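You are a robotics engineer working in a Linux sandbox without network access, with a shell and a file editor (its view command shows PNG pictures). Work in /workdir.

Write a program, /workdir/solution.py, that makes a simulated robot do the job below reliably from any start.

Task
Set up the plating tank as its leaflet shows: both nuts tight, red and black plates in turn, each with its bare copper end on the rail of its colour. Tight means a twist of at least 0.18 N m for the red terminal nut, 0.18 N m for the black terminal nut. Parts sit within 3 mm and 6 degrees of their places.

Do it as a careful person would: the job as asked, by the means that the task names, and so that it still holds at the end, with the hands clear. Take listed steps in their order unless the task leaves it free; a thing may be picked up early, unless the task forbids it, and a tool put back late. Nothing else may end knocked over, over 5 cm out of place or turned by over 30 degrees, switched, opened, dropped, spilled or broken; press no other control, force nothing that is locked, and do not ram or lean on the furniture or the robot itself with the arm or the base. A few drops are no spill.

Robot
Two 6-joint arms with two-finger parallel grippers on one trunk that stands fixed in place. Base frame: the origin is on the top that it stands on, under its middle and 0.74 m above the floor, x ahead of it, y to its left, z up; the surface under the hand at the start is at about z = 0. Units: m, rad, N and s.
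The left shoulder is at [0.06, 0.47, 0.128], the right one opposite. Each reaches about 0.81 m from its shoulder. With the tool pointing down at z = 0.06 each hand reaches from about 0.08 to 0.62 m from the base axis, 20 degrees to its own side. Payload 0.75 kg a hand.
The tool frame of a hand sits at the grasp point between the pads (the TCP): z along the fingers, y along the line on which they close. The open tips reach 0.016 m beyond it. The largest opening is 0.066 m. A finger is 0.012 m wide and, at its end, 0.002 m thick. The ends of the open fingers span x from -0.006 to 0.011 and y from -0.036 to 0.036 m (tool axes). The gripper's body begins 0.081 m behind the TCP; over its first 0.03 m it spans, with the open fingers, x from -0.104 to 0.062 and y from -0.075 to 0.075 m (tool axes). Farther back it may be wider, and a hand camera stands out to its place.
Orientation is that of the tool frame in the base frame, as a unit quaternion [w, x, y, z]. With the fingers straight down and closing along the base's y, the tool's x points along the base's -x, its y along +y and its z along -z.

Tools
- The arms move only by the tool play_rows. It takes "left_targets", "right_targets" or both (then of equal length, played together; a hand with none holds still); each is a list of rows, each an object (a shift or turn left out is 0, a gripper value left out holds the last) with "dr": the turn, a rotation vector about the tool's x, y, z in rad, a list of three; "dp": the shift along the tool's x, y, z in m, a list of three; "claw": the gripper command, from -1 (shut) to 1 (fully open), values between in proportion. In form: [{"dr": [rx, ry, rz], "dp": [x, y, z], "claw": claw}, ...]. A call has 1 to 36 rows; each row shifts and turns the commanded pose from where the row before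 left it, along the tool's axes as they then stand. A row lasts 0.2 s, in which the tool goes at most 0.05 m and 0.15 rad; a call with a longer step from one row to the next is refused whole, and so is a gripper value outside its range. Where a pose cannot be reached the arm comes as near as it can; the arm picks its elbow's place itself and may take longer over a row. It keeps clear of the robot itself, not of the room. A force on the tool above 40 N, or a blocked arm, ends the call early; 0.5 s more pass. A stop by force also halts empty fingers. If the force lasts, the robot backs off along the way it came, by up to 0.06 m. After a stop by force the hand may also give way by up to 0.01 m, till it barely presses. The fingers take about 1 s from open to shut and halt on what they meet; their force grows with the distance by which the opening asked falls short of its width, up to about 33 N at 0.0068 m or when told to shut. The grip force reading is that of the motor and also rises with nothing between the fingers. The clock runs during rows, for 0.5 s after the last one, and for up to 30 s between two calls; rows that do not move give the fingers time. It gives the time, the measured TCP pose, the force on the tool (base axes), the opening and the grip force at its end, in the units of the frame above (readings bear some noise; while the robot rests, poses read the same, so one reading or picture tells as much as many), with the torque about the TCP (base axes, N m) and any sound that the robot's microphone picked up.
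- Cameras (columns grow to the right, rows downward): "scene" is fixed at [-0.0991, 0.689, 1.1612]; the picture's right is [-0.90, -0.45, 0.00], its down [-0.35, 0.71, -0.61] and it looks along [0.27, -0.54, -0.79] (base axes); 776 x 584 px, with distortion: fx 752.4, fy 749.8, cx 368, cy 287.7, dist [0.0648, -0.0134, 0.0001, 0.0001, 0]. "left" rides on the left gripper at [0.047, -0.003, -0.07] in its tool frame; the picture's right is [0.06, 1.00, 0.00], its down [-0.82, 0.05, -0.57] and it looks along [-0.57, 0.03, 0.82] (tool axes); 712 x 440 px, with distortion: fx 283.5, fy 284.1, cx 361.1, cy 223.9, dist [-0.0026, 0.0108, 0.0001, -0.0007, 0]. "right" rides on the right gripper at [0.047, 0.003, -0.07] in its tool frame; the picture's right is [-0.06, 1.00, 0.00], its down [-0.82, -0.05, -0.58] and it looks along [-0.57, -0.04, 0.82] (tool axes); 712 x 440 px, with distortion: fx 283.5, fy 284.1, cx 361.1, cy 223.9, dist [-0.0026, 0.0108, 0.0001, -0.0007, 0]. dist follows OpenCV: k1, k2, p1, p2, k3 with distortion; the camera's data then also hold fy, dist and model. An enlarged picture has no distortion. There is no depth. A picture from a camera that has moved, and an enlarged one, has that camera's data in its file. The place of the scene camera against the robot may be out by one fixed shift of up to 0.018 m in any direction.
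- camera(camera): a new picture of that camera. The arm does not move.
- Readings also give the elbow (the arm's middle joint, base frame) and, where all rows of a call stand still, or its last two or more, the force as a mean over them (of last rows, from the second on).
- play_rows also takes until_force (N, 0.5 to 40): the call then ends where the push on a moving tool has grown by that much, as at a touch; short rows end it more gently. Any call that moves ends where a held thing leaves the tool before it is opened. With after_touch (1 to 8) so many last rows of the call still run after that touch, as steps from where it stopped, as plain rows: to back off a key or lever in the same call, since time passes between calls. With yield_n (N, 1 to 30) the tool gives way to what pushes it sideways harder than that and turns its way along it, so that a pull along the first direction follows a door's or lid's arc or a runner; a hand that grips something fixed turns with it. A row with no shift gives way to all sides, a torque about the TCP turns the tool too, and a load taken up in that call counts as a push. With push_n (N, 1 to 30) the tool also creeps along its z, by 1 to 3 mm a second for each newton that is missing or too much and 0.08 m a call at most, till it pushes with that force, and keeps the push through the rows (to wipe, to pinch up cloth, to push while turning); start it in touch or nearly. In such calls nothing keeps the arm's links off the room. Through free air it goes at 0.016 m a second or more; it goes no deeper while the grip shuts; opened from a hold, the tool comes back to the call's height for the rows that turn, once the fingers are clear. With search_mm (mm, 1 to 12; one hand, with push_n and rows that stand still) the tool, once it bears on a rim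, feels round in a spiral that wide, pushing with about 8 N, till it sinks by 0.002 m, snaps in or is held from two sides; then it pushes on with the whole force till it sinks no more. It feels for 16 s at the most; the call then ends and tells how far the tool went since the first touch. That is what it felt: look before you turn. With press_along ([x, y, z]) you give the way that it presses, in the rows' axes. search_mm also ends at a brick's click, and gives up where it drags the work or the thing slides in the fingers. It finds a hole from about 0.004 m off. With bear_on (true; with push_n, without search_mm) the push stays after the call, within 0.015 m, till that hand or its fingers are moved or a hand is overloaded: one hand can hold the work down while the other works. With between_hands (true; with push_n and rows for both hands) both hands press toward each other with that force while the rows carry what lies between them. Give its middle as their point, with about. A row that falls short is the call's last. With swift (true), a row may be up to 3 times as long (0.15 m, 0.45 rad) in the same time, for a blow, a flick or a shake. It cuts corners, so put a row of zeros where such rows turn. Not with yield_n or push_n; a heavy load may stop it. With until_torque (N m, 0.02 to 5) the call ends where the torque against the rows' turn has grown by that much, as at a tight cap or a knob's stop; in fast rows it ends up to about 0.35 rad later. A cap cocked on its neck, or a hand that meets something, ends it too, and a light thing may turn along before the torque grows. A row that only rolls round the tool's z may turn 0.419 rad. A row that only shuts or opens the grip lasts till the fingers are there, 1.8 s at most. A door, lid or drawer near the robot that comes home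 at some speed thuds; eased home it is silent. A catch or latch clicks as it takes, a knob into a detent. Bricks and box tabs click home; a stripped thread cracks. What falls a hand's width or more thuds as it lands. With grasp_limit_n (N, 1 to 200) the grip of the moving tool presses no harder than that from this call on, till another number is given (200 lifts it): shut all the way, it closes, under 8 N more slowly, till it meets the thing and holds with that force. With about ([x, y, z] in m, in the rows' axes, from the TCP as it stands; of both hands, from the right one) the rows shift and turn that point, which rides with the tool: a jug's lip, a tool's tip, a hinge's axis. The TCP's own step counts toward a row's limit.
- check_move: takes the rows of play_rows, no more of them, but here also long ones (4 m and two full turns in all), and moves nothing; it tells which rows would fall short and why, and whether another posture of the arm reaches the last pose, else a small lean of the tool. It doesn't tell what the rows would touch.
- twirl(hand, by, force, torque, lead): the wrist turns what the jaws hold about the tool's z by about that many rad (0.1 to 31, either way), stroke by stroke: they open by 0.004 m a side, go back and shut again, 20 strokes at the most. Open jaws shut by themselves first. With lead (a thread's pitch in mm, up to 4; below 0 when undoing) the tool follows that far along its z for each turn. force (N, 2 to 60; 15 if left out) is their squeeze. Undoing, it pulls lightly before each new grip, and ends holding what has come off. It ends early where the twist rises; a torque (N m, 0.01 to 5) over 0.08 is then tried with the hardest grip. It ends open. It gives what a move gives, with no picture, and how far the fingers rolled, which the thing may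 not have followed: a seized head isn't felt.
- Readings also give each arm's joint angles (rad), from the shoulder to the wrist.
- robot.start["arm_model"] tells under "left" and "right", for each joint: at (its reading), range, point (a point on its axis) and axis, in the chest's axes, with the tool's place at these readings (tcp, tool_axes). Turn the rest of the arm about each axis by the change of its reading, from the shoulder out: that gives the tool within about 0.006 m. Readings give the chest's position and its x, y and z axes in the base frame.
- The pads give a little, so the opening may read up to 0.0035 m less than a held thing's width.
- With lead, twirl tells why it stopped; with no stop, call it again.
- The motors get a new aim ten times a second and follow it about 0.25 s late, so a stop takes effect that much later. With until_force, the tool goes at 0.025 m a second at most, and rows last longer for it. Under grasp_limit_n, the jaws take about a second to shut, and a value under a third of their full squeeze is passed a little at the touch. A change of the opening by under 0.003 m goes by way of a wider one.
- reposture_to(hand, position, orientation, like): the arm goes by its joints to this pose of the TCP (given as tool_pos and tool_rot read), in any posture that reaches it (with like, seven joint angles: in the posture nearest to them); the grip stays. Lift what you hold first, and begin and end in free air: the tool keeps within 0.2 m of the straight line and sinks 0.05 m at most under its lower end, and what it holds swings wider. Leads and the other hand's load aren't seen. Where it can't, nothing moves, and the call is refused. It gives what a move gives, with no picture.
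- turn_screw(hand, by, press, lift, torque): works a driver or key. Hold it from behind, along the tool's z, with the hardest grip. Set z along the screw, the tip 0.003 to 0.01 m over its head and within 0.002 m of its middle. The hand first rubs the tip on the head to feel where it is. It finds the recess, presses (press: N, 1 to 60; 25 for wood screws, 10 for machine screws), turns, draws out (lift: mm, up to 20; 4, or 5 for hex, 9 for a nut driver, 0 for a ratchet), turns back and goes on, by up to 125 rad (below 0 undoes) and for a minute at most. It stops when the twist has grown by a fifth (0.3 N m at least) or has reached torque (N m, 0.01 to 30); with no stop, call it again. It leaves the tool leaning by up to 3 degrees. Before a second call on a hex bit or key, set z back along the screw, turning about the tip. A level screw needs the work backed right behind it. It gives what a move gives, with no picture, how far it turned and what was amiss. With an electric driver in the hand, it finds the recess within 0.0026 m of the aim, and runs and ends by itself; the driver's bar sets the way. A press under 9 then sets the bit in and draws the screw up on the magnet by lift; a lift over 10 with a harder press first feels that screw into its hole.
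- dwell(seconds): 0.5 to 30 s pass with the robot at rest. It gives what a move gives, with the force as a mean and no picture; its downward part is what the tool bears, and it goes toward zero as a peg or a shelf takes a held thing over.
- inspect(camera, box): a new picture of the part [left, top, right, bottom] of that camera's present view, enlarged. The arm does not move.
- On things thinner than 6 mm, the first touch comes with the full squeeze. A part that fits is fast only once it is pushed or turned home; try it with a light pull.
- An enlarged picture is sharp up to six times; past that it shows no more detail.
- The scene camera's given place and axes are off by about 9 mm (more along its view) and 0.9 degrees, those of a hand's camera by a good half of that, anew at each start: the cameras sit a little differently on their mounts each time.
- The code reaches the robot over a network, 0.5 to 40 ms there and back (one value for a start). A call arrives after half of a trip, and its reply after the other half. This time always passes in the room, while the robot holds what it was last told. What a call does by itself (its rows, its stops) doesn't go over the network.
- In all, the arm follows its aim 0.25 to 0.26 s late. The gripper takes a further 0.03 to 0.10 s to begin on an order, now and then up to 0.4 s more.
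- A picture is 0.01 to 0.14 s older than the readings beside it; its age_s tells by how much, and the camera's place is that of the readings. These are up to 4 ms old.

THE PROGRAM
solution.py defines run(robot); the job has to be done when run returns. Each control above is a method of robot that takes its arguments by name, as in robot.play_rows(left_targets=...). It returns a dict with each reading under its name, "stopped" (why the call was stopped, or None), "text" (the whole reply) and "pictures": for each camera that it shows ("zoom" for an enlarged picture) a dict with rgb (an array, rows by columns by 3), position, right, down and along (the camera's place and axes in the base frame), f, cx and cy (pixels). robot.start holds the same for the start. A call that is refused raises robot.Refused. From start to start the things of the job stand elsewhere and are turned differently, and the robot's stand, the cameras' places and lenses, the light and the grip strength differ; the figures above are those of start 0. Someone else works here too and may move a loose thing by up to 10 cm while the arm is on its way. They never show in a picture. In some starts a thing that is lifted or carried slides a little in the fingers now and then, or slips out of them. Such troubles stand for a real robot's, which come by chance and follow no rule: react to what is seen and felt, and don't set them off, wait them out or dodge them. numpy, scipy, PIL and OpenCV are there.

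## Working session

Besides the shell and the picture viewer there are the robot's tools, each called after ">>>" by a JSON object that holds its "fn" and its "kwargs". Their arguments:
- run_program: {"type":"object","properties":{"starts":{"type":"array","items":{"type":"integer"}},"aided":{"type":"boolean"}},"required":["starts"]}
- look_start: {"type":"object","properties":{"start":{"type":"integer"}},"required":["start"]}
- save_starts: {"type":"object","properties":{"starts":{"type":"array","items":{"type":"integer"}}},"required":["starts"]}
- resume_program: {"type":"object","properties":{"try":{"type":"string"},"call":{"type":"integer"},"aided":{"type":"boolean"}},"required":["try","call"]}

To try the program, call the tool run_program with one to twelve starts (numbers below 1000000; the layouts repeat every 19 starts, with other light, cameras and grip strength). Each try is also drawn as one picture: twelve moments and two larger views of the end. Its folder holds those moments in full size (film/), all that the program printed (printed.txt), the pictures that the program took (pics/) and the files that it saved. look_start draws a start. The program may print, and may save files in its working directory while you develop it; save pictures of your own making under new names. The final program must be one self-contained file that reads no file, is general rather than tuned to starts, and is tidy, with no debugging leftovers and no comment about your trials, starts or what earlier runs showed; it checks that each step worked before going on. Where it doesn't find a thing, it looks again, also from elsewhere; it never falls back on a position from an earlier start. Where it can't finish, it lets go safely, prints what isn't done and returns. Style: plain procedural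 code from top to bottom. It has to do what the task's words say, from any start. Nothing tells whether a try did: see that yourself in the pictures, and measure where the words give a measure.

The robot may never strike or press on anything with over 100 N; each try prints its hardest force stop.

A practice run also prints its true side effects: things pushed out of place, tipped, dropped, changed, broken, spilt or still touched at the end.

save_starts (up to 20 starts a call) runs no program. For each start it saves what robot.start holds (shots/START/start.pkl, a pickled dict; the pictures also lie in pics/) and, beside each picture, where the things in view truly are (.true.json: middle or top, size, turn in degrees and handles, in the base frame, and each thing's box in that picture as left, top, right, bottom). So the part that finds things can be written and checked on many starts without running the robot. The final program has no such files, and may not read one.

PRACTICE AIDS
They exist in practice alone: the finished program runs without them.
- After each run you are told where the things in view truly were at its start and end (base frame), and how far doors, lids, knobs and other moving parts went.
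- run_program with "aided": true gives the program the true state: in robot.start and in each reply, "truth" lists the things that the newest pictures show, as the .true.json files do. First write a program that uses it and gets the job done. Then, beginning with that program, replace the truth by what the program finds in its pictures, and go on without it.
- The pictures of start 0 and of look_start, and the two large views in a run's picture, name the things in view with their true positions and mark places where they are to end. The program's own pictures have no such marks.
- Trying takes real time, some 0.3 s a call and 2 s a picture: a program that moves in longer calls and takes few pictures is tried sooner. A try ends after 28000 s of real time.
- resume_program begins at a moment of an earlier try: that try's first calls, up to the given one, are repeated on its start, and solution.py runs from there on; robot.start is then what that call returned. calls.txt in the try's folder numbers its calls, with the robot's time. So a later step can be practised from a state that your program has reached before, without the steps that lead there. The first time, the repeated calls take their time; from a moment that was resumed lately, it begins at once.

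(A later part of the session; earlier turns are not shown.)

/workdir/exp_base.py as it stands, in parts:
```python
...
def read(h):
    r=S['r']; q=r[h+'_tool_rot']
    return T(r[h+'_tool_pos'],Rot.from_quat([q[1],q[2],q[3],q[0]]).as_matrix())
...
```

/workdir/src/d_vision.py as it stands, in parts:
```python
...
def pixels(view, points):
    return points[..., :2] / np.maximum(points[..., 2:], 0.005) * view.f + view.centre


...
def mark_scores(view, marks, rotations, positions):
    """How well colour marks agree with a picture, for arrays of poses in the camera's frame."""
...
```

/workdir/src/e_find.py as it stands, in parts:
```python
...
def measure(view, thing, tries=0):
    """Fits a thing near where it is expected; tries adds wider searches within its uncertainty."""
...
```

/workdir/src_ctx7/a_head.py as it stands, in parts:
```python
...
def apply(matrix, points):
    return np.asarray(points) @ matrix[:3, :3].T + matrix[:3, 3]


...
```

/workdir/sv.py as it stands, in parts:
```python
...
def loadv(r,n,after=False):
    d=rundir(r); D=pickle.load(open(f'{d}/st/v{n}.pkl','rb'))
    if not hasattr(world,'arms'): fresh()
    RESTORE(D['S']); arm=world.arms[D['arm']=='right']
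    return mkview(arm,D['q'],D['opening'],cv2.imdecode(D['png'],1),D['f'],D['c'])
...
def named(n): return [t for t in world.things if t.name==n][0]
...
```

```bash
cd /workdir && cat src/j_plan.py src/k_steps.py
```

```text
# ---------------------------------------------------------------- planning

def by_trunk(arm, tool):
    """How near the trunk's axis the arm passes on its way from the shoulder to the wrist."""
    start, way = arm.shoulder[:2], (tool[:3, 3] - HAND * tool[:3, 2] - arm.shoulder)[:2]
    return norm(start + way * np.clip(-(start @ way) / (way @ way), 0, 1))


def strain(arm, tool, height):
    """The cost of a tool pose, and of the same a height over it, for an arm's reach."""
    low = joints(arm, tool, 0.08) if tool[2, 2] < -0.5 and abs(tool[2, 1]) < 0.25 else None
    high = None if low is None or by_trunk(arm, tool) < 0.115 else joints(arm, raised(tool, height), 0.08)
    bend = 0 if high is None else min(low[2], high[2])
    return np.inf if bend < 0.5 else (max(0.85 - bend, 0, low[2] - 2.1) / 0.3) ** 2 + 20 * tool[2, 1] ** 2


def crowding(tool, opening, points):
    """The cost of how near the hand comes to the table and to these points."""
    solids = hand_solids(opening)
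    room = gaps(solids, tool, points) / MM
    height = np.array([(solid.corners @ tool[2, :3]).min() + tool[2, 3] for solid in solids]) / MM
    tips = min(room[[0, 2]].min(), 12 if height[[0, 2]].min() > -3 else -3)
    others = np.delete(np.minimum(room, height - 6), [0, 2]).min() - 3
    return sum((max(12 - gap, 0) / 6) ** 2 + 8 * max(1.5 - gap, 0) for gap in (tips, others))


def around(points, there):
    return points[norm(points - there[:3, 3], axis=1) < 0.35]


def holds(thing, there, height, grasps):
    """The cheapest first: (cost, arm, grasp) for having a thing in hand at a pose and up to a height over it."""
    points, found = around(obstacles(thing), there), {}
    for arm in world.arms:
        for index, grasp in enumerate(grasps):
            tool = there @ grasp.tool
            cost = grasp.cost + strain(arm, tool, height) + thing.failures * world.random.random()
            key = arm.name, grasp.lean if thing.round else index
            limit = found[key][0] if key in found else 50
            if cost < limit:
                cost += crowding(tool, grasp.opening, points)
            if cost < limit:
                found[key] = cost, arm, grasp
    return sorted(found.values(), key=lambda hold: hold[0])


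def best_move(thing, choices, goal, height, points, limit=80, slacks=((0, 0),)):
    """Of these holds, the cheapest with which the arm also has the thing at the goal; None if there is none.

    The slacks, each (degrees, mm), say how far tipped and how far over the goal the thing may be let go.
    """
    points, best = around(points, goal), None
    for cost, arm, grasp in choices:
        for tilt, drop in slacks:
            tipped = pose(grasp.pinch) @ twist([0, 0, drop * MM, *grasp.tool[:3, 1] * tilt * DEG]) @ pose(-grasp.pinch)
            for turn in thing.turns:
                total, tool = cost + abs(tilt) / 8 + drop / 3, goal @ turn @ tipped @ grasp.tool
                if total < limit:
                    total += strain(arm, tool, height - drop * MM)
                if total < limit:
                    total += crowding(tool, grasp.opening, points)
                if total < limit:
                    limit, best = total, Record(cost=total, arm=arm, grasp=grasp, turn=turn @ tipped, drop=drop * MM, spot=None)
    return best


def final_grasps(thing):
    """The grasps fit for the last move: a nut is held along its axis, the sparger with its ring in the camera's view."""
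    if thing.kind == 'nut':
        return world.nut_grasps
    return [grasp for grasp in thing.grasps if thing.kind != 'sparger' or abs(np.cos(grasp.yaw * DEG)) < 0.6]


def direct_move(thing, choices, place):
    slacks = [(0, drop) for drop in ((0, 8, 16, 24) if thing.kind == 'probe' else (0,))]
    return best_move(thing, choices, world.tank.pose @ place, thing.entry + 12 * MM, obstacles(thing), slacks=slacks)


def free_spots(thing, rest, points):
    """Poses in a rest on the bare table, or in the rack's empty slots, each with the room around it."""
    if thing.kind == 'plate' and tilt_of(pose(rotation=rest.rotation)) == 0:
        return [(1, slot @ pose(rotation=rot_z(yaw))) for slot in world.slots for yaw in (0, np.pi)
                if all(norm(world_pose(other)[:3, 3] - slot[:3, 3]) > 0.015 for other in known_things())]
    bare, edges = world.bare.copy(), thing.shape.points @ rest.rotation.T
    taken = np.rint((points[points[:, 2] < CRUISE] - CELLS[0, 0])[:, :2] / CELL).astype(int)
    bare[tuple(np.clip(taken, 0, np.array(bare.shape) - 1).T)] = False
    room = cv2.distanceTransform(np.pad(bare[1:-1, 1:-1], 1).astype('u1'), cv2.DIST_L2, 3) * CELL
    footprint = np.unique((edges * [1, 1, 0] / CELL / 2).round(), axis=0) * CELL * 2
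    middles, spots = CELLS[::3, ::3][room[::3, ::3] > 0] - UP * edges[:, 2].min(), []
    for yaw in np.arange(0, 360, 15 if len(rest.yaws) > 1 else 360) * DEG:
        cells = np.rint((middles[:, None] + footprint @ rot_z(yaw).T - CELLS[0, 0])[..., :2] / CELL).astype(int)
        cells = np.clip(cells, 0, np.array(bare.shape) - 1)
        least = room[cells[..., 0], cells[..., 1]].min(1)
        spots += [(gap, pose(middle, rot_z(yaw) @ rest.rotation)) for gap, middle in zip(least, middles) if gap > 12 * MM]
    return spots


def relay_move(thing, rest, first, last, limit):
    """The cheapest move with one of the first holds to a spot where one of the last can take the thing anew; or None."""
    points, ranked, best = obstacles(thing), [], None
    arms = [[arm for arm in world.arms if any(hold[1] is arm for hold in choices)] for choices in (first, last)]
    for gap, spot in free_spots(thing, rest, points):
        middle = apply(spot, thing.grasps[0].pinch)[:2]
        far = sum((max(min(norm(middle - arm.shoulder[:2]) for arm in able) - 0.47, 0) / 0.04) ** 2 for able in arms)
        cost = (max(0.03 - gap, 0) / 0.01) ** 2 + (max(0.18 - norm(middle), 0) / 0.04) ** 2
        ranked.append((far + cost + 4 * world.random.random(), cost, spot))
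    slacks = [(tilt, 0) for tilt in ((0, -16, 16) if thing.kind == 'nut' and rest is thing.rests[0] else (0,))]
    for rank, cost, spot in sorted(ranked, key=lambda entry: entry[0])[:100]:
        move = best_move(thing, first, spot, thing.lift, points, limit - cost - last[0][0] - 1, slacks)
        onward = move and best_move(thing, last, spot, thing.lift, points, limit - cost - move.cost - 1)
        if onward:
            best, limit = move, move.cost + onward.cost + cost
            best.cost, best.spot, best.onward = limit, spot, onward
    return best


def plan(thing):
    """The next move of a thing: to its place or, where no arm and grasp serve both ends, to a spot on the way."""
    def choices(grasps):
        if thing.hand:
            fit = any((grasp.lean, grasp.yaw) == (thing.hand.grasp.lean, thing.hand.grasp.yaw) for grasp in grasps)
            return [(0, thing.hand, thing.hand.grasp)] if fit or grasps is thing.grasps else []
        return holds(thing, world_pose(thing), thing.lift, grasps)

    move = direct_move(thing, choices(final_grasps(thing)), thing.place)
    if move is None or move.cost > 12:
        first = choices(thing.grasps)
        last = holds(thing, world.tank.pose @ thing.place, thing.entry + 12 * MM, final_grasps(thing))
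        if first and last and thing.kind != 'probe':
            move = relay_move(thing, thing.rests[0], first, last, move.cost - 6 if move else 80) or move
        if first and last and thing.kind == 'nut' and tilt_of(world_pose(thing)) > 30 * DEG:
            righting = sorted(((grasp.cost + 8, arm, grasp) for arm in world.arms for grasp in thing.grasps
                               if abs(grasp.lean) <= 48 and grasp.yaw == 0), key=lambda hold: hold[0])
            for rest in thing.rests[1:3]:
                move = relay_move(thing, rest, first, righting, move.cost - 6 if move else 80) or move
    if move is None:
        raise Trouble(f'no arm can bring the {thing.name} to its place')
    return move


def share_places(plates):
    """Gives like plates their places so that as many as possible are within the reach of one arm."""
    places = [plate.place for plate in plates]
    costs = np.full((len(plates), len(plates)), 100.0)
    for row, plate in enumerate(plates):
        choices = [] if plate.pose is None else holds(plate, world_pose(plate), plate.lift, plate.grasps)
        for col, place in enumerate(places):
            move = direct_move(plate, choices, place)
            costs[row, col] = move.cost if move else 100
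    for row, col in zip(*linear_sum_assignment(costs ** 2)):
        plates[row].place = places[col]


# ---------------------------------------------------------------- picking and putting

def pinch_frame(grasp):
    return pose(grasp.pinch, grasp.tool[:3, :3])


def play_in_pads(thing, grasp, shift_mm, turn_deg, squared=0.1):
    """The covariance of a held thing that may slide and swivel between the pads, and hardly move across them."""
    frame, spin = adjoint(pinch_frame(grasp)), 1 if thing.kind == 'sparger' else squared
    return frame @ spread(shift_mm * np.array([1, squared, 1]), turn_deg * np.array([squared, 1, spin])) @ frame.T


def take_hold(thing, arm, grasp):
    """Notes a thing as held: the pads have centred and squared it."""
    meant = inv(grasp.tool) @ pinch_frame(grasp)
    off = between(meant, inv(tool_pose(arm)) @ thing.pose @ pinch_frame(grasp)) * [1, 0, 1, 0, 1, thing.kind == 'sparger']
    set_pose(thing, meant @ twist(off) @ inv(pinch_frame(grasp)), play_in_pads(thing, grasp, 1.5, 2, 0.3), hand=arm)
    arm.held, arm.grasp = thing, grasp


def better(fit, best):
    """Whether a fit under a looser prior is so much better that the thing must have moved."""
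    if best.surprise > 16:
        return merit(fit) > 0.9 * merit(best)
    return merit(fit) > 1.2 * merit(best) and fit.support > 1.1 * best.support and fit.quality > best.quality + 0.08


def sight(view, thing, doubts, least_quality):
    """Updates a thing from a picture, with the least of these added doubts that lets it fit well.

    Just where it is expected, a smaller share of its outline is proof enough. False if it should show and does not.
    """
    covariance, best = world.covariance, None
    for level, doubt in enumerate(doubts):
        world.covariance = covariance.copy()
        loosen(thing, doubt)
        fit = measure(view, thing, tries=3 * level)
        DEBUG("sight", thing.name, level, fit.quality, fit.seen, fit.support, fit.surprise, (getattr(fit, 'delta', np.zeros(6))*1000).round(1), (np.sqrt(np.diag(fit.covariance))*1000).round())
        if best is None or (better(fit, best) and fit.quality > least_quality):
            best, loosened = fit, world.covariance
        if (best.quality > (0.65 if thing is world.tank else 0.8) and best.surprise < 16) or fit.shown < thing.least_seen / 3:
            break
    found = (best.quality > 0.7 * least_quality and best.seen > thing.least_seen / 3 and merit(best) > 0
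             and not misled(view, thing, best))
    world.covariance = loosened if found else covariance
    if found:
        absorb(best, best.jacobian, best.covariance)
    return found or best.shown < thing.least_seen * (1 if thing is world.tank else 0.5)


def sight_still(view, thing, touched=False):
    """Updates a thing that should be lying still; it is lost if the picture does not show it near its place."""
    doubts, turning = [], {'nut': 4, 'tank': 0.5}.get(thing.kind, 1)
    for shift, turn, tipping in ((0.2, 0.15, 0.02), (2, 1, 0.25), (5, 3, 0.25)):
        scale = np.array([1, 1, 1 if touched else tipping])
        doubts.append(upright_doubt(thing.pose, shift * scale, turn * turning * scale[[2, 2, 0]]))
    if not sight(view, thing, doubts, 0.45):
        thing.pose = None
        raise Trouble(f'the {thing.name} is not where it was')


def note_lost(arm):
    arm.held.pose = arm.held.hand = None
    arm.held = None


def sight_held(view, arm):
    """Updates the held thing, which may have slid in the fingers or out of them."""
    thing, grasp = arm.held, arm.grasp
    if arm.opening < 2 * MM:
        note_lost(arm)
        raise Trouble(f'the {thing.name} has slipped out of the fingers')
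    doubts = [play_in_pads(thing, grasp, *doubt) for doubt in ((0.4, 0.6, 0.2), (2, 4, 0.4), (5, 12, 0.3))]
    if not sight(view, thing, doubts, 0.45):
        raise Trouble(f'the {thing.name} does not show in the fingers as it should')
    slid = between(pinch_frame(grasp), grasp.tool @ thing.pose @ pinch_frame(grasp))
    DEBUG('slid', slid * 1000)
    if norm(slid[:3]) > 5 * MM or norm(slid[3:5]) > 8 * DEG:
        arm.grasp = Record(**{**vars(grasp), 'tool': inv(thing.pose)})
        raise Trouble(f'the {thing.name} has slid in the fingers')


def over_top(thing, there, tool):
    """How far over a tool pose the fingertips are clear of a thing's top."""
    return apply(there, thing.shape.corners)[:, 2].max() - apply(tool, box(-0.006, 0.011, 0, 0, 0.016, 0.016))[:, 2].min() + 0.005


def pinch(thing, arm, grasp):
    """Brings the open fingers round a thing, looking at it on the way down, and shuts them on it."""
    grip(arm, grasp.opening)
    tool = world_pose(thing) @ grasp.tool
    clear = over_top(thing, world_pose(thing), tool)
    travel(arm, column(arm, tool, max(headroom(arm, tool), clear + 0.06))[-1])
    sight_still(take_view(arm), thing)
    for height in (clear + 0.03, clear):
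        descend(arm, world_pose(thing) @ grasp.tool, height, 1.5 * MM)
        sight_still(take_view(arm), thing)
    settle(arm, raised(world_pose(thing) @ grasp.tool, clear), 1 * MM)
    if lower(arm, world_pose(thing) @ grasp.tool, clear) > 3 * MM:
        raise Trouble(f'the fingers were held up over the {thing.name}')
    shut(thing, arm, grasp)


def shut(thing, arm, grasp):
    grip(arm, 0)
    DEBUG('gripped', thing.name, arm.opening * 1000, grasp.width * 1000, between(world_pose(thing) @ grasp.tool, tool_pose(arm)) * 1000, DEV.last[arm.name + '_finger_force'])
    if not -3.5 * MM < arm.opening - grasp.width < 1.5 * MM:
        raise Trouble(f'the fingers did not close on the {thing.name}')


def pick(thing, arm, grasp):
    pinch(thing, arm, grasp)
    thing.pose = thing.origin = world_pose(thing)
    if thing.kind == 'plate' and not thing.seated and tilt_of(thing.origin) < 10 * DEG:
        world.slots.append(thing.origin)
    take_hold(thing, arm, grasp)
    rise(arm, thing.lift)
    rise(arm, headroom(arm, tool_pose(arm)))
    sight_held(take_view(arm), arm)


def target_of(thing, move):
    return (world.tank.pose @ thing.place if move.spot is None else move.spot) @ move.turn


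def tool_for(thing, move):
    return pose(move.nudge) @ target_of(thing, move) @ inv(thing.pose)


def check_aim(thing, move):
    """Looks at the held thing and at what it is to go into."""
    view = take_view(move.arm)
    sight_held(view, move.arm)
    if move.spot is None:
        sight_still(view, world.tank)


def line_up(thing, move, height):
    """Brings the held thing to a height over its target, till a picture shows it in line."""
    for attempt in range(4):
        descend(move.arm, tool_for(thing, move), height, 0.6 * MM)
        check_aim(thing, move)
        DEBUG('line_up', thing.name, height * 1000, astray(move.arm, raised(tool_for(thing, move), height)) * 1000)
        if astray(move.arm, raised(tool_for(thing, move), height)) < 0.9 * MM:
            return


def bring(thing, move, carry):
    """Carries the held thing to its target and lowers it till it stands; tells how far over the target that is."""
    arm = move.arm
    entry = thing.entry - move.drop if move.spot is None or thing.kind in STANDS else 4 * MM
    if carry:
        tool = tool_for(thing, move)
        travel(arm, column(arm, tool, max(headroom(arm, tool), entry + 0.04))[-1])
        check_aim(thing, move)
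        if headroom(arm, tool) > entry + 0.06 or thing.kind == 'nut':
            descend(arm, tool_for(thing, move), entry + 0.025, 2 * MM)
            check_aim(thing, move)
    height = entry + 6 * MM
    line_up(thing, move, height)
    if thing.pause and entry > thing.pause:
        left = lower(arm, raised(tool_for(thing, move), thing.pause), height - thing.pause)
        if left > 3 * MM:
            return left + thing.pause
        height = thing.pause
        line_up(thing, move, height)
    past = 8 * MM if move.spot is not None else 0 if move.drop else thing.past
    return lower(arm, raised(tool_for(thing, move), -past), height + past) - past


def put(thing, move):
    """Lowers the held thing into its target; where it jams, it is lifted and tried again a little to one side."""
    for attempt in range(5):
        move.nudge = rot_z(2.2 * attempt) @ [1.2 * MM * (attempt > 1), 0, 0]
        left = bring(thing, move, carry=attempt == 0)
        DEBUG('left', thing.name, left * 1000, between(target_of(thing, move), world_pose(thing)) * 1000)
        if left < (2.5 * MM if move.spot is None and thing.kind in ('sparger', 'nut') else 5 * MM):
            return
        rise(move.arm, max(thing.entry + 12 * MM - left, 8 * MM))
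    raise Trouble(f'the {thing.name} does not go in')


def note_put(thing, move):
    """Notes the held thing as standing where it has been put."""
    there, move.arm.held = raised(world_pose(thing), -move.drop), None
    if move.spot is None:
        set_pose(thing, inv(world.tank.pose) @ there, spread(1, 1.5), seated=True)
    else:
        set_pose(thing, move.spot @ move.turn if thing.kind != 'nut' else move.spot, spread(3, 4))


def let_go(thing, arm, grasp):
    """Opens the fingers, takes them up and looks at where the thing has come to rest."""
    grip(arm, grasp.opening)
    rise(arm, max(over_top(thing, world_pose(thing), tool_pose(arm)), 0) + 0.03)
    view = take_view(arm)
    rise(arm, headroom(arm, tool_pose(arm)))
    if thing.seated:
        sight_still(view, world.tank)
    sight_still(view, thing, touched=True)
```

```bash
cd /workdir && cat src/l_nuts.py src/m_job.py; cat t36.py; cat t29.py; cat t30.py
```

```text
# ---------------------------------------------------------------- tightening

THREAD = 6 * MM
PITCH = 1 * MM
NOTCH = 4 * DEG
TIGHT = 0.18


def nut_height(nut):
    """How far a nut on its stud is over the start of the thread."""
    return np.clip((inv(world.tank.pose @ nut.place) @ world_pose(nut))[2, 3], -THREAD, 0)


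def on_stud(thing):
    if thing.kind != 'nut' or thing.hand:
        return False
    off = inv(world.tank.pose @ thing.place) @ world_pose(thing)
    return norm(off[:2, 3]) < 7 * MM and abs(off[2, 3]) < 12 * MM and tilt_of(off) < 20 * DEG


def centre_on_stud(nut, height, turn=np.eye(4)):
    set_pose(nut, raised(nut.place, height) @ turn, spread([0.3, 0.3, 0.7], 0.5), seated=True)


def sweep(nut, arm, grasp, height):
    """The longest clockwise stroke that there is room for, at a height over the nut's place: first turn and joints."""
    there = raised(world.tank.pose @ nut.place, height)
    points, strokes = around(obstacles(nut), there), [[]]
    for angle in np.arange(0, -4 * np.pi, -NOTCH):
        turn = pose(rotation=rot_z(angle))
        tool = there @ turn @ grasp.tool
        q = joints(arm, tool, 0.15)
        free = q is not None and q[2] > (0.75 if grasp.lean else 0.5) and gaps(hand_solids(grasp.opening)[4:], tool, points).min() > 12 * MM
        if not free or (strokes[-1] and abs(q - strokes[-1][-1][1]).max() > 0.3):
            strokes.append([])
        if free:
            strokes[-1].append((turn, q))
    longest = max(strokes, key=len)
    if len(longest) < 8:
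        raise Trouble(f'there is no room to turn the {nut.name}')
    turns, path = zip(*longest)
    return turns[0], np.array(path)


def roll(arm, path):
    """Follows a stroke; one that only rolls the hand needs no steps between its ends."""
    follow(arm, path[1:] if np.ptp(path[:, 4]) > 0.01 else [np.r_[path[0, :5], path[-1, 5]]], 0, path[0])


def turn_nut(nut, arm, grasp, path, careful):
    """One stroke with the gripped nut, in short steps once it resists; tells the steps made and the twists felt."""
    path, at, twists = path + arm.q - path[0], 0, []
    while at < len(path) - 1 and len(twists) < 7 and max(twists, default=0) < TIGHT + 0.12:
        if not twists:
            anchor = tool_pose(arm) @ inv(grasp.tool)
        part = path[at:at + (2 if careful else 11)]
        roll(arm, part)
        at += len(part) - 1
        felt = arm.twist - np.median(nut.idle or [arm.twist])
        drift = norm((tool_pose(arm) @ inv(grasp.tool) - anchor)[:2, 3])
        careful = careful or felt > 0.08 or drift > 5 * MM
        (twists if careful else nut.idle).append(felt if careful else arm.twist)
        DEBUG('turn', at, arm.twist * 1000, felt * 1000, drift * 1000, arm.opening * 1000, (inv(world.tank.pose) @ tool_pose(arm))[:3, 3] * 1000)
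        if careful and (drift > 1.8 * MM or twists[-1] < max(twists) - 0.1):
            break
    return at, twists


def tighten(nut, arm, grasp):
    """Turns a nut, gripped on its stud, down stroke by stroke till the wrist feels it tight."""
    limit, peaks, careful = nut.turned + 70, [], bool(nut.idle)
    turn, path = sweep(nut, arm, grasp, 0)
    while nut.turned < limit and len(peaks) < 8:
        at, twists = turn_nut(nut, arm, grasp, path, careful)
        nut.turned, careful = nut.turned + max(at * NOTCH, 0.5), max(twists, default=0) > 0.08
        if max(twists, default=0) > 0.125:
            peaks.append(np.mean(sorted(twists)[-2:]))
        grip(arm, grasp.opening)
        follow(arm, [path[at]])
        roll(arm, path[at::-1])
        centre_on_stud(nut, max(nut_height(nut) - at * NOTCH * PITCH / (2 * np.pi), -THREAD), turn)
        view = take_view(arm)
        sight_still(view, world.tank)
        if not sight(view, nut, [spread(0.2, 0.2)], 0.45):
            nut.pose = None
            raise Trouble(f'the {nut.name} is off its stud')
        height = nut_height(nut)
        DEBUG('stroke', nut.name, nut.turned, height * 1000, nut.pose[:3, 3] * 1000, np.array(peaks) * 1000)
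        if sum(peak > TIGHT + 0.04 for peak in peaks) > 1 or (len(peaks) > 5 and max(peaks) > TIGHT + 0.01):
            if max(-height, nut.turned * PITCH / (2 * np.pi)) < 0.7 * THREAD:
                raise Trouble(f'the {nut.name} binds before it is down')
            return
        turn, path = sweep(nut, arm, grasp, height)
        settle(arm, tool_pose(arm, path[0]))
        shut(nut, arm, grasp)
    raise Trouble(f'the {nut.name} does not come tight')


# ---------------------------------------------------------------- the job

# The leaflet's steps: the things whose names end so.
STEPS = ['sparger', 'rail', 'nut', 'red plate', 'black plate', 'heater', 'probe', 'thermometer']
# How far (mm) a part may be seen off its place; those that studs and holes locate can only be far off, or not at all.
ALLOWED = {'sparger': 2, 'plate': 2.6, 'rail': 3.5, 'probe': 3.5, 'nut': 4}


def check_place(thing):
    """Notes a thing as set up if it is seen at its place."""
    places = [raised(thing.place, -THREAD * (thing.kind == 'nut')) @ turn for turn in thing.turns]
    place = min(places, key=lambda place: norm(between(place, thing.pose)[3:]))
    off = between(place, thing.pose)
    shift = norm(off[:3] + np.cross(off[3:], thing.shape.corners.mean(0))) / MM
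    turn = norm(off[3:5] if thing.round else off[4:] if thing.kind == 'rail' else off[3:]) / DEG
    DEBUG('placed', thing.name, shift, turn, between(thing.place, thing.pose) * 1000)
    if shift > min(ALLOWED[thing.kind] + 0.4 * thing.failures, max(ALLOWED[thing.kind], 3)) or turn > 5:
        raise Trouble(f'the {thing.name} is {shift:.1f} mm and {turn:.0f} degrees off its place')
    thing.done, thing.pose = True, thing.pose if thing.kind in ('sparger', 'plate') else place
    world.tank.model = tank_shape([part for part in world.things if part.done])


def advance(thing):
    """Takes a thing one move nearer to its place."""
    CHECKPOINT(thing.name)
    move = plan(thing)
    DEBUG('plan', thing.name, move.arm.name, move.grasp.lean, move.grasp.yaw, move.cost, 'direct' if move.spot is None else move.spot[:3, 3] * 1000)
    screwing = thing.kind == 'nut' and move.spot is None
    if screwing:
        move.turn = sweep(thing, move.arm, move.grasp, 0)[0]
    if on_stud(thing):
        centre_on_stud(thing, nut_height(thing), move.turn)
        pinch(thing, move.arm, move.grasp)
    else:
        if not thing.hand:
            pick(thing, move.arm, move.grasp)
        put(thing, move)
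        note_put(thing, move)
        thing.idle, thing.turned = [], 0
    if screwing:
        CHECKPOINT(thing.name + ' on stud')
        tighten(thing, move.arm, move.grasp)
    let_go(thing, move.arm, move.grasp)
    if move.spot is None:
        check_place(thing)


def back_off():
    """Takes both hands up out of the work; fingers that grip something standing open a little first."""
    for arm in world.arms:
        if arm.held and arm.opening < 2 * MM:
            note_lost(arm)
        if headroom(arm, tool_pose(arm)) > 0.01:
            if not arm.held and arm.opening > 2 * MM:
                grip(arm, arm.opening + 6 * MM)
            rise(arm, headroom(arm, tool_pose(arm)))


def attempt(action, *arguments):
    """Does something; after a trouble it says so and backs off. Tells whether all went well."""
    for count, step in enumerate([lambda: action(*arguments)] + [back_off] * 3):
        try:
            step()
            return count == 0
        except Trouble as trouble:
            print(f'Trouble: {trouble}.')
            DEBUG('TROUBLE', str(trouble))
    return False


def next_of(things):
    """Of a step's things, the one in hand, or else the easiest to take."""
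    def hardness(thing):
        choices = holds(thing, world_pose(thing), thing.lift, thing.grasps)
        return min(choices[0][0] if choices else 99, 99) // 4 + thing.failures - 20 * apply(world_pose(thing), (0, 0, 0))[2]

    return next((thing for thing in things if thing.hand), None) or min(things, key=hardness)


def do_step(things):
    """Sets up the things of one step, with a look round whenever one is missing; tells whether that worked."""
    doubtful = False
    for _ in range(8 + 2 * len(things)):
        waiting = [thing for thing in things if not thing.done]
        if not waiting or sum(thing.failures for thing in waiting) > 6:
            break
        if doubtful or any(thing.pose is None for thing in waiting + [world.tank]):
            attempt(survey)
        found = [thing for thing in waiting if thing.pose is not None and world.tank.pose is not None]
        if not found:
            print(f'The {"tank" if world.tank.pose is None else waiting[0].name} is not to be seen.')
            waiting[0].failures += 2
            continue
        if found[0].kind == 'plate' and not any(thing.hand or thing.seated for thing in found):
            share_places(waiting)
        thing = next_of(found)
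        failed = not attempt(advance, thing)
        thing.failures += failed
        doubtful = failed and thing.failures > 1 and not thing.hand
    return all(thing.done for thing in things)


def put_back(arm):
    """Returns what a hand holds to where it was picked up."""
    thing = arm.held
    move = Record(arm=arm, grasp=arm.grasp, turn=np.eye(4), drop=0, spot=thing.origin)
    put(thing, move)
    note_put(thing, move)
    let_go(thing, arm, move.grasp)


def run(robot):
    set_up(robot)
    parts = [thing for thing in world.things if thing.grasps]
    for step in STEPS:
        if not do_step([thing for thing in parts if thing.name.rstrip(' 1234').endswith(step)]):
            break
    for arm in world.arms:
        if arm.held:
            attempt(put_back, arm)
        attempt(park, arm)
    undone = [thing.name for thing in parts if not thing.done]
    print('Not done: ' + ', '.join(undone) + '.' if undone else 'The tank is set up.')
# how often `misled` fires on the sightings of the runs
from sv import *
import re
for run in sys.argv[1:]:
    L=open(run+'/debug.txt').read().split('\n'); c=0; last=None
    for i,l in enumerate(L):
        if l.startswith('view'): n=int(l.split()[1])
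        m=re.match(r'sight (.*?) 0 ([\d.]+)',l)
        if m and m[1]!='tank':
            v=loadv(run,n); t=named(m[1])
            if t.hand or t.pose is None or (t.kind=='nut' and t.seated and n%3): continue
            loosen(t,spread(1,1)); f=measure(v,t); c+=1
            k=mark_scores(v,t.shape.marks[:1],f.placed[:3,:3],f.placed[:3,3])
            if (misled(v,t,f) or k<0.35) and float(m[2])>0.1: print(run[-12:],n,t.name,'seated'*t.seated,'%.2f key %.2f'%(f.quality,k),misled(v,t,f),flush=True)
# planner on the first checkpoint of each run of a batch
from sv import *
GROUPS=[['sparger'],['red rail','black rail'],['red nut','black nut'],[f'red plate {k}' for k in (1,2,3,4)],[f'black plate {k}' for k in (1,2,3)],['heater','probe','thermometer']]
def sm(m): return '%s%d%s'%(m.arm.name[0].upper(),m.grasp.lean,'w'*(m.grasp.width>.03))
def show(t):
    try:
        m=plan(t); return t.name+':'+sm(m)+('' if m.spot is None else '>(%.2f,%.2f,%d)>%s'%(*m.spot[:2,3],tilt_of(m.spot)/DEG,sm(m.onward)))+' drop%d'%(m.drop*1000)*(m.drop>0)+'/%.0f'%m.cost, m
    except Trouble: return t.name+':NONE',None
def first(run): return min(int(f.split('/c')[-1][:-4]) for f in glob.glob(run+'/st/c*.pkl'))
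if __name__=='__main__':
  for run in sys.argv[1:]:
    loadc(run,first(run)); o=[]; t0=time.time(); world.slots=[t.pose for t in world.things if t.kind=='plate' and t.pose is not None]
    for g in GROUPS:
      ts=[named(n) for n in g]
      if ts[0].kind=='plate': share_places(ts)
      for t in ts:
        if t.pose is None: o.append(t.name+'?')
        else:
            s,m=show(t)
            if m is None or m.spot is not None or m.cost>8 or t.kind=='probe': o.append(s)
        t.pose=t.place; t.seated=True
    print(run[-3:],' | '.join(o),'%.0fs'%(time.time()-t0),flush=True)
# replay the first survey of runs and compare with the run's own last estimates before each pick
from t29 import *
import off
def replay(run,n0=1):
    D=[pickle.load(open(f'{run}/st/v{n}.pkl','rb')) for n in range(n0,n0+11)]
    if not hasattr(world,'arms'): fresh()
    RESTORE(D[0]['S']); it=iter(D)
    def nxt(arm,*a,**k):
        d=next(it); assert d['arm']==arm.name; arm.q=d['q']; return mkview(arm,d['q'],d['opening'],cv2.imdecode(d['png'],1),d['f'],d['c'])
    off.view_from=off.view_of=nxt; off.grip=lambda *a: None
    survey()
if __name__=='__main__':
  for run in sys.argv[1:]:
    loadc(run,first(run)); old={t.name:t.pose for t in world.things}; t0=time.time()
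    replay(run); o=[]
    for t in world.things:
        c=[p for n,p in old.items() if p is not None and n.rstrip('1234')==t.name.rstrip('1234')]
        if t.pose is None: o.append(t.name+' MISSING'+('' if old[t.name] is not None else '(before too)'))
        elif not c: o.append(t.name+' new')
        else:
            mid=t.shape.corners.mean(0); p=min(c,key=lambda p:norm(apply(p,mid)-apply(t.pose,mid))); d=norm(apply(p,mid)-apply(t.pose,mid))/MM; a=np.arccos(np.clip(p[:3,2]@t.pose[:3,2],-1,1))/DEG
            if d>3 or a>8: o.append(f'{t.name} {d:.0f}mm {a:.0f}deg')
    print(run[-3:],o,'%.0fs'%(time.time()-t0),flush=True)
```

```bash
cd /workdir && export OMP_NUM_THREADS=1 OPENBLAS_NUM_THREADS=1; cat ed.py; cat sv.py; cat lg.sh; ls runs | tail -30; time python t36.py runs/024_start130 runs/024_start132 2>&1 | tail
```

```text
def sub(f,a,b,n=1):
    f=f if '.' in f else __import__('glob').glob(f'/workdir/src/{f}_*.py')[0]
    s=open(f).read(); assert a in s,(f,a); open(f,'w').write(s.replace(a,b) if n==0 else s.replace(a,b,n))
def redef(f,name,text):
    """replace a top-level def"""
    import re
    f=f if '.' in f else __import__('glob').glob(f'/workdir/src/{f}_*.py')[0]
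    s=open(f).read(); m=re.search(r'^def %s\(.*?(?=^\S|\Z)'%name,s,re.S|re.M)
    m=re.compile(r'^def %s\([^\n]*\n(?:(?:[ \t][^\n]*)?\n)*'%name,re.M).search(s); assert m,name
    open(f,'w').write(s[:m.start()]+(text.strip('\n')+'\n\n\n' if text.strip() else '')+s[m.end():])
# python sv.py run n1 n2 ... : overlays (green = estimate after this view, magenta = before)
from off import *
import off
_dbg=DEBUG; exec(open('/workdir/z_dev.py').read().split('_take_view=')[0],vars(off)); off.DEBUG=_dbg
from off import STATE,RESTORE
_start=None
def rundir(r): return r if '/' in r else sorted(glob.glob(f'/workdir/runs/*_start{r}'))[-1]
def fresh():
    global _start
    _start=_start or pickle.load(open('/workdir/shots/0/start.pkl','rb')); set_up(Record(start=_start))
def loadv(r,n,after=False):
    d=rundir(r); D=pickle.load(open(f'{d}/st/v{n}.pkl','rb'))
    if not hasattr(world,'arms'): fresh()
    RESTORE(D['S']); arm=world.arms[D['arm']=='right']
    return mkview(arm,D['q'],D['opening'],cv2.imdecode(D['png'],1),D['f'],D['c'])
def loadc(r,n):
    if not hasattr(world,'arms'): fresh()
    RESTORE(pickle.load(open(f'{rundir(r)}/st/c{n}.pkl','rb')))
def named(n): return [t for t in world.things if t.name==n][0]
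if __name__=='__main__':
    ims=[]; r=None; z=1; cols=2
    for a in sys.argv[1:]:
        if a.startswith('s'): r=a[1:]; continue
        if a.startswith('runs'): r=a; continue
        if a.startswith('z'): z=float(a[1:]); continue
        if a.startswith('c'): cols=int(a[1:]); continue
        v=loadv(r,int(a)); im=overlay(v,known_things(),z=z); cv2.putText(im,f'{r[-6:]}:{a}',(5,18),0,.6,(0,255,255),2); ims.append(im)
    h,w=max(i.shape[0] for i in ims),max(i.shape[1] for i in ims)
    sheet([cv2.copyMakeBorder(i,0,h-i.shape[0],0,w-i.shape[1],0) for i in ims],cols=min(cols,len(ims)))
#!/bin/bash
# lg.sh run pattern-from count [extra-tags]: log lines from the first match
f=$(ls -d /workdir/runs/*_start$1 | tail -1)/debug.txt; [[ $1 == *_* ]] && f=/workdir/runs/$1/debug.txt
n=$(grep -nE "$2" $f | sed -n "${5:-1}p" | cut -d: -f1)
tail -n +$n $f | grep -E "^(=====|plan|left|placed|TROUBLE|STOP|gripped|view|stroke|END${4:+|$4})" | head -${3:-30} | sed -E 's/ +/ /g; s/\[ /[/g' | cut -c1-${W:-140}
019_start5
020_start5
021_start5
022_start114
022_start115
022_start116
022_start117
022_start118
022_start119
022_start120
022_start121
022_start122
022_start123
022_start124
022_start125
023_start0
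024_start126
024_start127
024_start128
024_start129
024_start130
024_start131
024_start132
024_start133
024_start135
024_start138
024_start141
024_start143
025_start138
026_start138
024_start132 68 sparger seated 0.52 key 0.05 True
024_start132 69 sparger seated 0.58 key 0.05 True
024_start132 70 sparger seated 0.58 key 0.05 True
024_start132 81 sparger seated 0.42 key 0.05 True
024_start132 82 sparger seated 0.59 key 0.05 True
024_start132 83 sparger seated 0.62 key 0.05 True
real	0m29.136s
user	0m28.411s
sys	0m0.658s
```

```bash
cd /workdir && export OMP_NUM_THREADS=1 OPENBLAS_NUM_THREADS=1; cat runs/024_start132/printed.txt | head -30; W=150 ./lg.sh 024_start132 '===== sparger' 100 'sight sparger' | tail -60; python sv.py runs/024_start132 68 70 
```

```text
Trouble: the sparger is not where it was.
Trouble: the fingers were held up over the sparger.
Trouble: the sparger is not where it was.
Trouble: the sparger has slid in the fingers.
Trouble: the sparger is not where it was.
Trouble: the fingers did not close on the sparger.
Trouble: the fingers did not close on the sparger.
Not done: red plate 1, red plate 2, red plate 3, red plate 4, black plate 1, black plate 2, black plate 3, sparger, red rail, black rail, heater, probe, thermometer, red nut, black nut.
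view 38 left call 141 [310.2 207.3 367.8]
view 39 left call 143 [319.2 386.9 374.4]
view 40 left call 146 [345.2 481. 376.2]
view 41 right call 151 [297.9 -26.3 341.9]
view 42 right call 153 [308.6 -205.3 350.4]
view 43 right call 155 [325.9 -372.2 362.4]
view 44 right call 158 [347.3 -486.8 361.7]
view 45 right call 160 [287. -125.3 339.7]
view 46 left call 165 [276.7 -23.7 334.1]
===== sparger call 165 t 541.7 cpu 56.88
plan sparger left 0 270 0.83 [120. 105. 0.]
view 47 left call 168 [232.3 176.7 212.8]
sight sparger 0 0.9 1.33 1.33 0.71 [0.5 -0.5 0.3 -0.8 -3.7 -1.7] [1. 1. 1. 6. 6. 6.]
view 48 left call 172 [232.3 174.4 183.6]
sight sparger 0 0.9 1.32 1.32 0.53 [-0.2 -0.5 -0.1 -0.6 -0.9 -1. ] [1. 1. 1. 4. 4. 5.]
view 49 left call 174 [233. 176.6 152.2]
sight sparger 0 0.91 1.33 1.33 0.3 [0.2 -0.2 -0.1 -0.5 -0.7 0.9] [1. 1. 1. 4. 4. 5.]
gripped sparger 12.8 14.0 [-0. 0.4 0.5 -2. 0.6 0. ] 20.8
view 50 left call 190 [231.8 174.8 263.7]
sight sparger 0 0.99 1.36 1.36 0.49 [0.4 -0.5 0.2 -1.5 0.7 0.5] [1. 5. 2. 37. 11. 37.]
view 51 left call 194 [161.4 27.5 264.6]
sight sparger 0 0.44 0.43 0.43 4.11 [-0.2 -1.9 -0.2 -10.9 0.5 -19.7] [1. 2. 1. 12. 4. 12.]
sight sparger 1 0.97 1.34 1.34 8.92 [-1. -2.1 -6.7 38.2 9.3 -62. ] [3. 10. 3. 70. 28. 70.]
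view 52 left call 198 [161.6 25.2 149.4]
sight sparger 0 0.98 1.35 1.35 0.3 [0.1 -0.2 -0.3 0.3 -1.2 -0.5] [1. 2. 1. 13. 5. 13.]
TROUBLE the sparger has slid in the fingers
===== sparger call 199 t 603.9 cpu 61.07
plan sparger left 0 270 5.63 [405. 420. 0.]
view 53 left call 202 [318.3 399.6 270.5]
sight sparger 0 0.98 1.35 1.35 0.6 [-0. -0.3 0.1 -5.3 1.3 -2.3] [1. 2. 1. 11. 4. 11.]
view 54 left call 204 [318.5 400.3 147.8]
sight sparger 0 0.98 1.34 1.34 0.14 [-0. 0.1 0. -1.5 0.1 -0.8] [1. 2. 1. 11. 4. 11.]
view 55 left call 211 [318.7 400.1 129.9]
sight sparger 0 0.98 1.36 1.36 0.07 [0. 0. -0. 1.7 0.8 -0.3] [1. 2. 1. 11. 4. 11.]
left sparger -4.0 [3.3 -2.5 -2.9 -8.1 -11.9 -0.3]
view 56 left call 222 [319.5 402.6 174.3]
sight sparger 0 0.76 1.08 1.08 0.46 [2.2 0.3 1.6 3.4 -3.6 0.1] [4. 4. 4. 70. 70. 70.]
sight sparger 1 0.76 1.09 1.09 0.37 [2.2 0.3 1.6 3.3 -3.6 0.1] [4. 4. 4. 73. 73. 73.]
sight sparger 2 0.76 1.09 1.09 0.18 [2.2 0.3 1.6 3.4 -3.6 0.1] [6. 6. 6. 88. 88. 88.]
===== sparger call 223 t 637.0 cpu 63.77
plan sparger left -48 285 5.83 direct
view 57 left call 226 [323.9 392.4 205.5]
sight sparger 0 0.0 0.0 0.0 0.0 [0. 0. 0. 0. 0. 0.] [1. 1. 1. 9. 9. 9.]
TROUBLE the sparger is not where it was
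view 58 left call 229 [278.7 50. 337.5]
view 59 left call 231 [282.8 226. 353.6]
view 60 left call 233 [303.2 393.2 361. ]
view 61 left call 236 [331.1 503.1 366. ]
view 62 right call 241 [278.8 -43.7 329.2]
view 63 right call 243 [285.3 -224.2 338. ]
view 64 right call 245 [301.6 -389. 346.1]
view 65 right call 248 [343.1 -505.7 349.7]
view 66 right call 250 [287.5 -112.6 337.8]
view 67 left call 254 [276.5 -21.6 335.3]
===== sparger call 254 t 731.9 cpu 71.06
plan sparger right 8 270 0.37 direct
view 68 right call 260 [385.7 -131.8 228.5]
sight sparger 0 0.32 0.3 0.3 2.37 [-1.4 0.1 -0.8 3. 3.2 -5.1] [1. 1. 1. 9. 8. 6.]
sight sparger 1 0.43 0.39 0.39 11.32 [-3.7 -5.3 2.6 -3.7 3.9 -23.4] [2. 2. 1. 10. 9. 18.]
sight sparger 2 0.6 0.55 0.55 10.79 [-4.3 -4.4 4.9 13.3 19.2 -1.4] [5. 5. 2. 16. 16. 53.]ls: cannot access '/workdir/runs/*_start024_start132': No such file or directory
```

View /workdir/v/a.png

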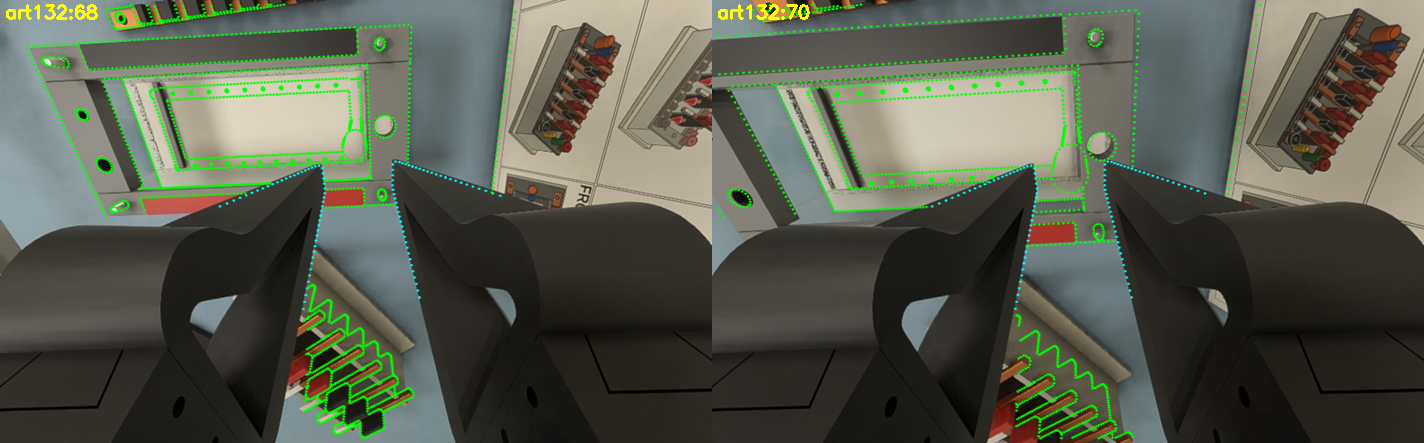

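```bash
cd /workdir && export OMP_NUM_THREADS=1 OPENBLAS_NUM_THREADS=1; cat > /tmp/h.py <<'E'
import sys; sys.path.insert(0,'/workdir')
from sv import *
import re
ims=[]
for run in sorted(glob.glob('/workdir/runs/02[24]_*')):
    L=open(run+'/debug.txt').read().split('\n')
    for i,l in enumerate(L):
        if l.startswith('view'): n=int(l.split()[1])
        if l.startswith('placed heater'):
            v=loadv(run,n); t=named('heater'); f=measure(v,t); k=mark_scores(v,t.shape.marks[:1],f.placed[:3,:3],f.placed[:3,3])
            uv=pixels(v,apply(f.placed,t.shape.marks[0][1])).astype(int); rgb=v.image[uv[:,1].clip(0,v.size[1]-1),uv[:,0].clip(0,v.size[0]-1)]; lv=np.log(rgb+8)
            print(run[-3:],n,'%.2f %.2f'%(f.quality,k),np.median(rgb,0),np.median(lv[:,0]-lv[:,1]).round(2),np.median(lv[:,1]-lv[:,2]).round(2),np.median(lv[:,0]).round(2))
E
python /tmp/h.py
```

```text
115 155 0.92 0.13 [ 65.5  66.  108.5] -0.13 -0.32 4.26
117 180 0.73 1.00 [202.  107.5  34.5] 0.6 1.0 5.35
118 169 0.82 0.59 [184.   96.5  52. ] 0.61 0.55 5.26
120 207 0.92 0.05 [ 39.   59.  102.5] -0.37 -0.5 3.85
121 145 0.75 0.90 [144.5  70.5  25.5] 0.67 0.83 5.03
123 183 0.87 0.06 [ 36.  59. 103.] -0.46 -0.5 3.78
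125 166 0.84 0.72 [125.5  65.5  25. ] 0.67 0.89 4.88
126 143 0.85 0.82 [135.5  65.   25. ] 0.7 0.88 4.96
127 160 1.00 0.05 [ 48.   71.5 114.5] -0.35 -0.44 4.02
129 165 0.69 0.25 [44.  61.  83.5] -0.3 -0.49 3.95
130 153 0.93 0.59 [66.5 60.5 62. ] 0.15 0.2 4.24
133 197 1.00 0.99 [199.5 102.5  40.5] 0.63 0.83 5.33
143 158 0.91 0.05 [ 40.   66.5 124. ] -0.4 -0.57 3.87
```

```bash
cd /workdir && grep -hE "^left (red|black) nut" runs/02[24]_*/debug.txt | sed -E 's/ +/ /g' | awk '{print}' | sort -k4 -n | head -70
```

```text
left red nut -3.44 [-0.4 0.4 -2. 2.7 5.7 -0.2]
left red nut -2.69 [-1.6 0.9 -2.7 8.3 7.9 -2.5]
left black nut -1.85 [-0. -0.2 -1.7 -0.2 -1.2 2.1]
left red nut -1.8 [ 0.9 -2.8 -1.7 -13.4 3.8 -4. ]
left black nut -1.72 [ 0.6 -2.8 -1.5 -16.1 -1.4 2.3]
left red nut -1.68 [ 0.6 -1.1 -1.7 -4.3 0.6 0.9]
left black nut -1.44 [ 0.5 -0.2 -1.4 -0.8 -2.5 0.4]
left red nut -1.41 [ 0.9 -1.2 -1.3 -5.7 2. -1.5]
left red nut -1.39 [ 0.1 -0. -1.3 0. 4.7 0.4]
left red nut -1.36 [ 0.3 0. -1.5 2.9 1.7 0.8]
left red nut -1.18 [-1.1 -0.7 -1.2 -2. 2.3 1. ]
left red nut -1.13 [ 1.8 -0.2 -1.2 1.9 -18. -2.8]
left red nut -1.1 [ 0.6 0. -1. -1.4 1.3 -0.4]
left black nut -0.95 [-0.1 0.7 -0.9 7. 1.6 1.3]
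left red nut -0.9 [-0.3 0.5 -0.8 -0.5 0.2 5.3]
left black nut -0.86 [-1.6 1.4 -0.8 7.3 10.1 -0.4]
left red nut -0.86 [-1.5 -0.5 -0.6 -4. 6.8 -2.2]
left red nut -0.68 [ 0. 0.3 -0.5 4.3 2.6 0.2]
left black nut -0.56 [ 0.8 -0.1 -0.5 -2.6 -7.6 1.1]
left red nut -0.56 [ 0.1 0.6 -0.5 -1.2 0.2 1.5]
left red nut -0.56 [ 0.1 0.6 -0.5 -3.4 -3.7 -2.6]
left black nut -0.55 [-0.2 0.4 -0.5 -2.1 -0.5 2.1]
left black nut -0.51 [ 0.1 0.1 -0.4 3.6 4.3 6.2]
left black nut -0.36 [ 1.3 -4. -0.1 -17.9 -10.4 -5. ]
left black nut -0.35 [-0.3 0.4 -0.3 5.3 -3.3 2.1]
left black nut -0.29 [ 0.2 -0.3 -0.2 -5. 9.7 -1.4]
left black nut -0.25 [-0.6 0.5 -0.3 -0.5 8.4 1.2]
left black nut -0.24 [-0.2 -0.5 -0.3 4.3 -1.1 1.2]
left red nut -0.22 [ 0. -0.1 -0.2 -4.7 1.4 2.5]
left black nut -0.16 [ 0.5 -1.5 0.3 -9.5 -1.8 4.6]
left black nut -0.13 [-0.2 0.2 -0. 5.1 1.9 -0.3]
left black nut -0.11 [-0.2 -0.5 -0. 4.8 2.9 -0.3]
left black nut -0.09 [-0.5 -0. -0.1 -0.9 -3. -0.7]
left red nut -0.06 [ 0.3 -0. 0. 1.6 -7.6 2.4]
left black nut -0.04 [ 0.2 -0.3 0.4 8.6 0.2 0.2]
left red nut -0.03 [-0.2 0.8 -0.1 3. 5.3 0.9]
left black nut 0.03 [ 2.1 -1. 0.1 -4.7 -16.4 4.7]
left red nut 0.09 [ 0.1 0.1 0.2 -8.3 1.3 -4.2]
left red nut 0.12 [ 1.2 -5.1 0.5 -23.1 -8.3 8.2]
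left red nut 0.13 [-0.7 -0.1 0.1 -0.3 -3.5 -0. ]
left red nut 0.25 [-0.3 -0.3 0.4 1.1 -3.6 0.1]
left red nut 0.28 [ 0.2 -0.4 0.4 -7.5 -4.5 0.5]
left black nut 0.37 [ 0.1 -0.4 0.4 -0.7 10.8 0.5]
left black nut 0.39 [-0.4 0.1 0.5 5.4 0.6 0.4]
left red nut 0.41 [-2. 2.7 4.4 8.5 8.4 -5. ]
left black nut 0.43 [ 0. 0.1 0.6 6.7 -2.6 0.6]
left black nut 0.44 [-0.2 -0.6 0.6 -6.8 9.2 1.8]
left black nut 0.47 [ 0. 0.2 0.5 -0.4 -6.6 1. ]
left red nut 0.48 [ 2.7 -0.8 0.6 -2.5 -18.6 0.3]
left red nut 0.7 [ 0.1 -0.5 0.8 5.2 3. -2.2]
left red nut 0.96 [ 1.7 -0.1 1.3 3.7 -12.2 -4.7]
left red nut 1.09 [-0.1 -0.6 1.1 -8.8 -5.6 0.1]
left red nut 1.17 [ 0.1 0. 1.3 9.7 -0.9 0.4]
left black nut 1.72 [ 0.5 -2.4 2.8 -9.4 -17.1 -0.3]
left red nut 2.13 [ 0.5 0.7 2.2 12.2 -0.4 -1.3]
left red nut 2.15 [ 1.8 0.5 2.6 8.6 -9.3 -2.7]
left black nut 4.06 [ -0.5 0. 4.2 -18.2 -0.1 -2.4]
left black nut 4.45 [ -0.7 0. 4.7 -19.1 0.1 -2.5]
left black nut 5.22 [ -1.4 0.2 5.4 -15.5 -2.5 -4.6]
left black nut 6.06 [ 1.1 0.8 6.5 -10.3 -5.1 -3.1]
left black nut 6.3 [ -0.1 0.3 6.8 -13.2 0.1 -1.5]
left black nut 6.32 [ 0.4 -2. 6.3 -8.1 -1.2 3.1]
left black nut 6.36 [ 2.4 0.2 10.1 -13.1 -9.5 7.8]
left black nut 6.54 [ -0.7 -0.1 6.7 -13.8 -3.3 -2.7]
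```

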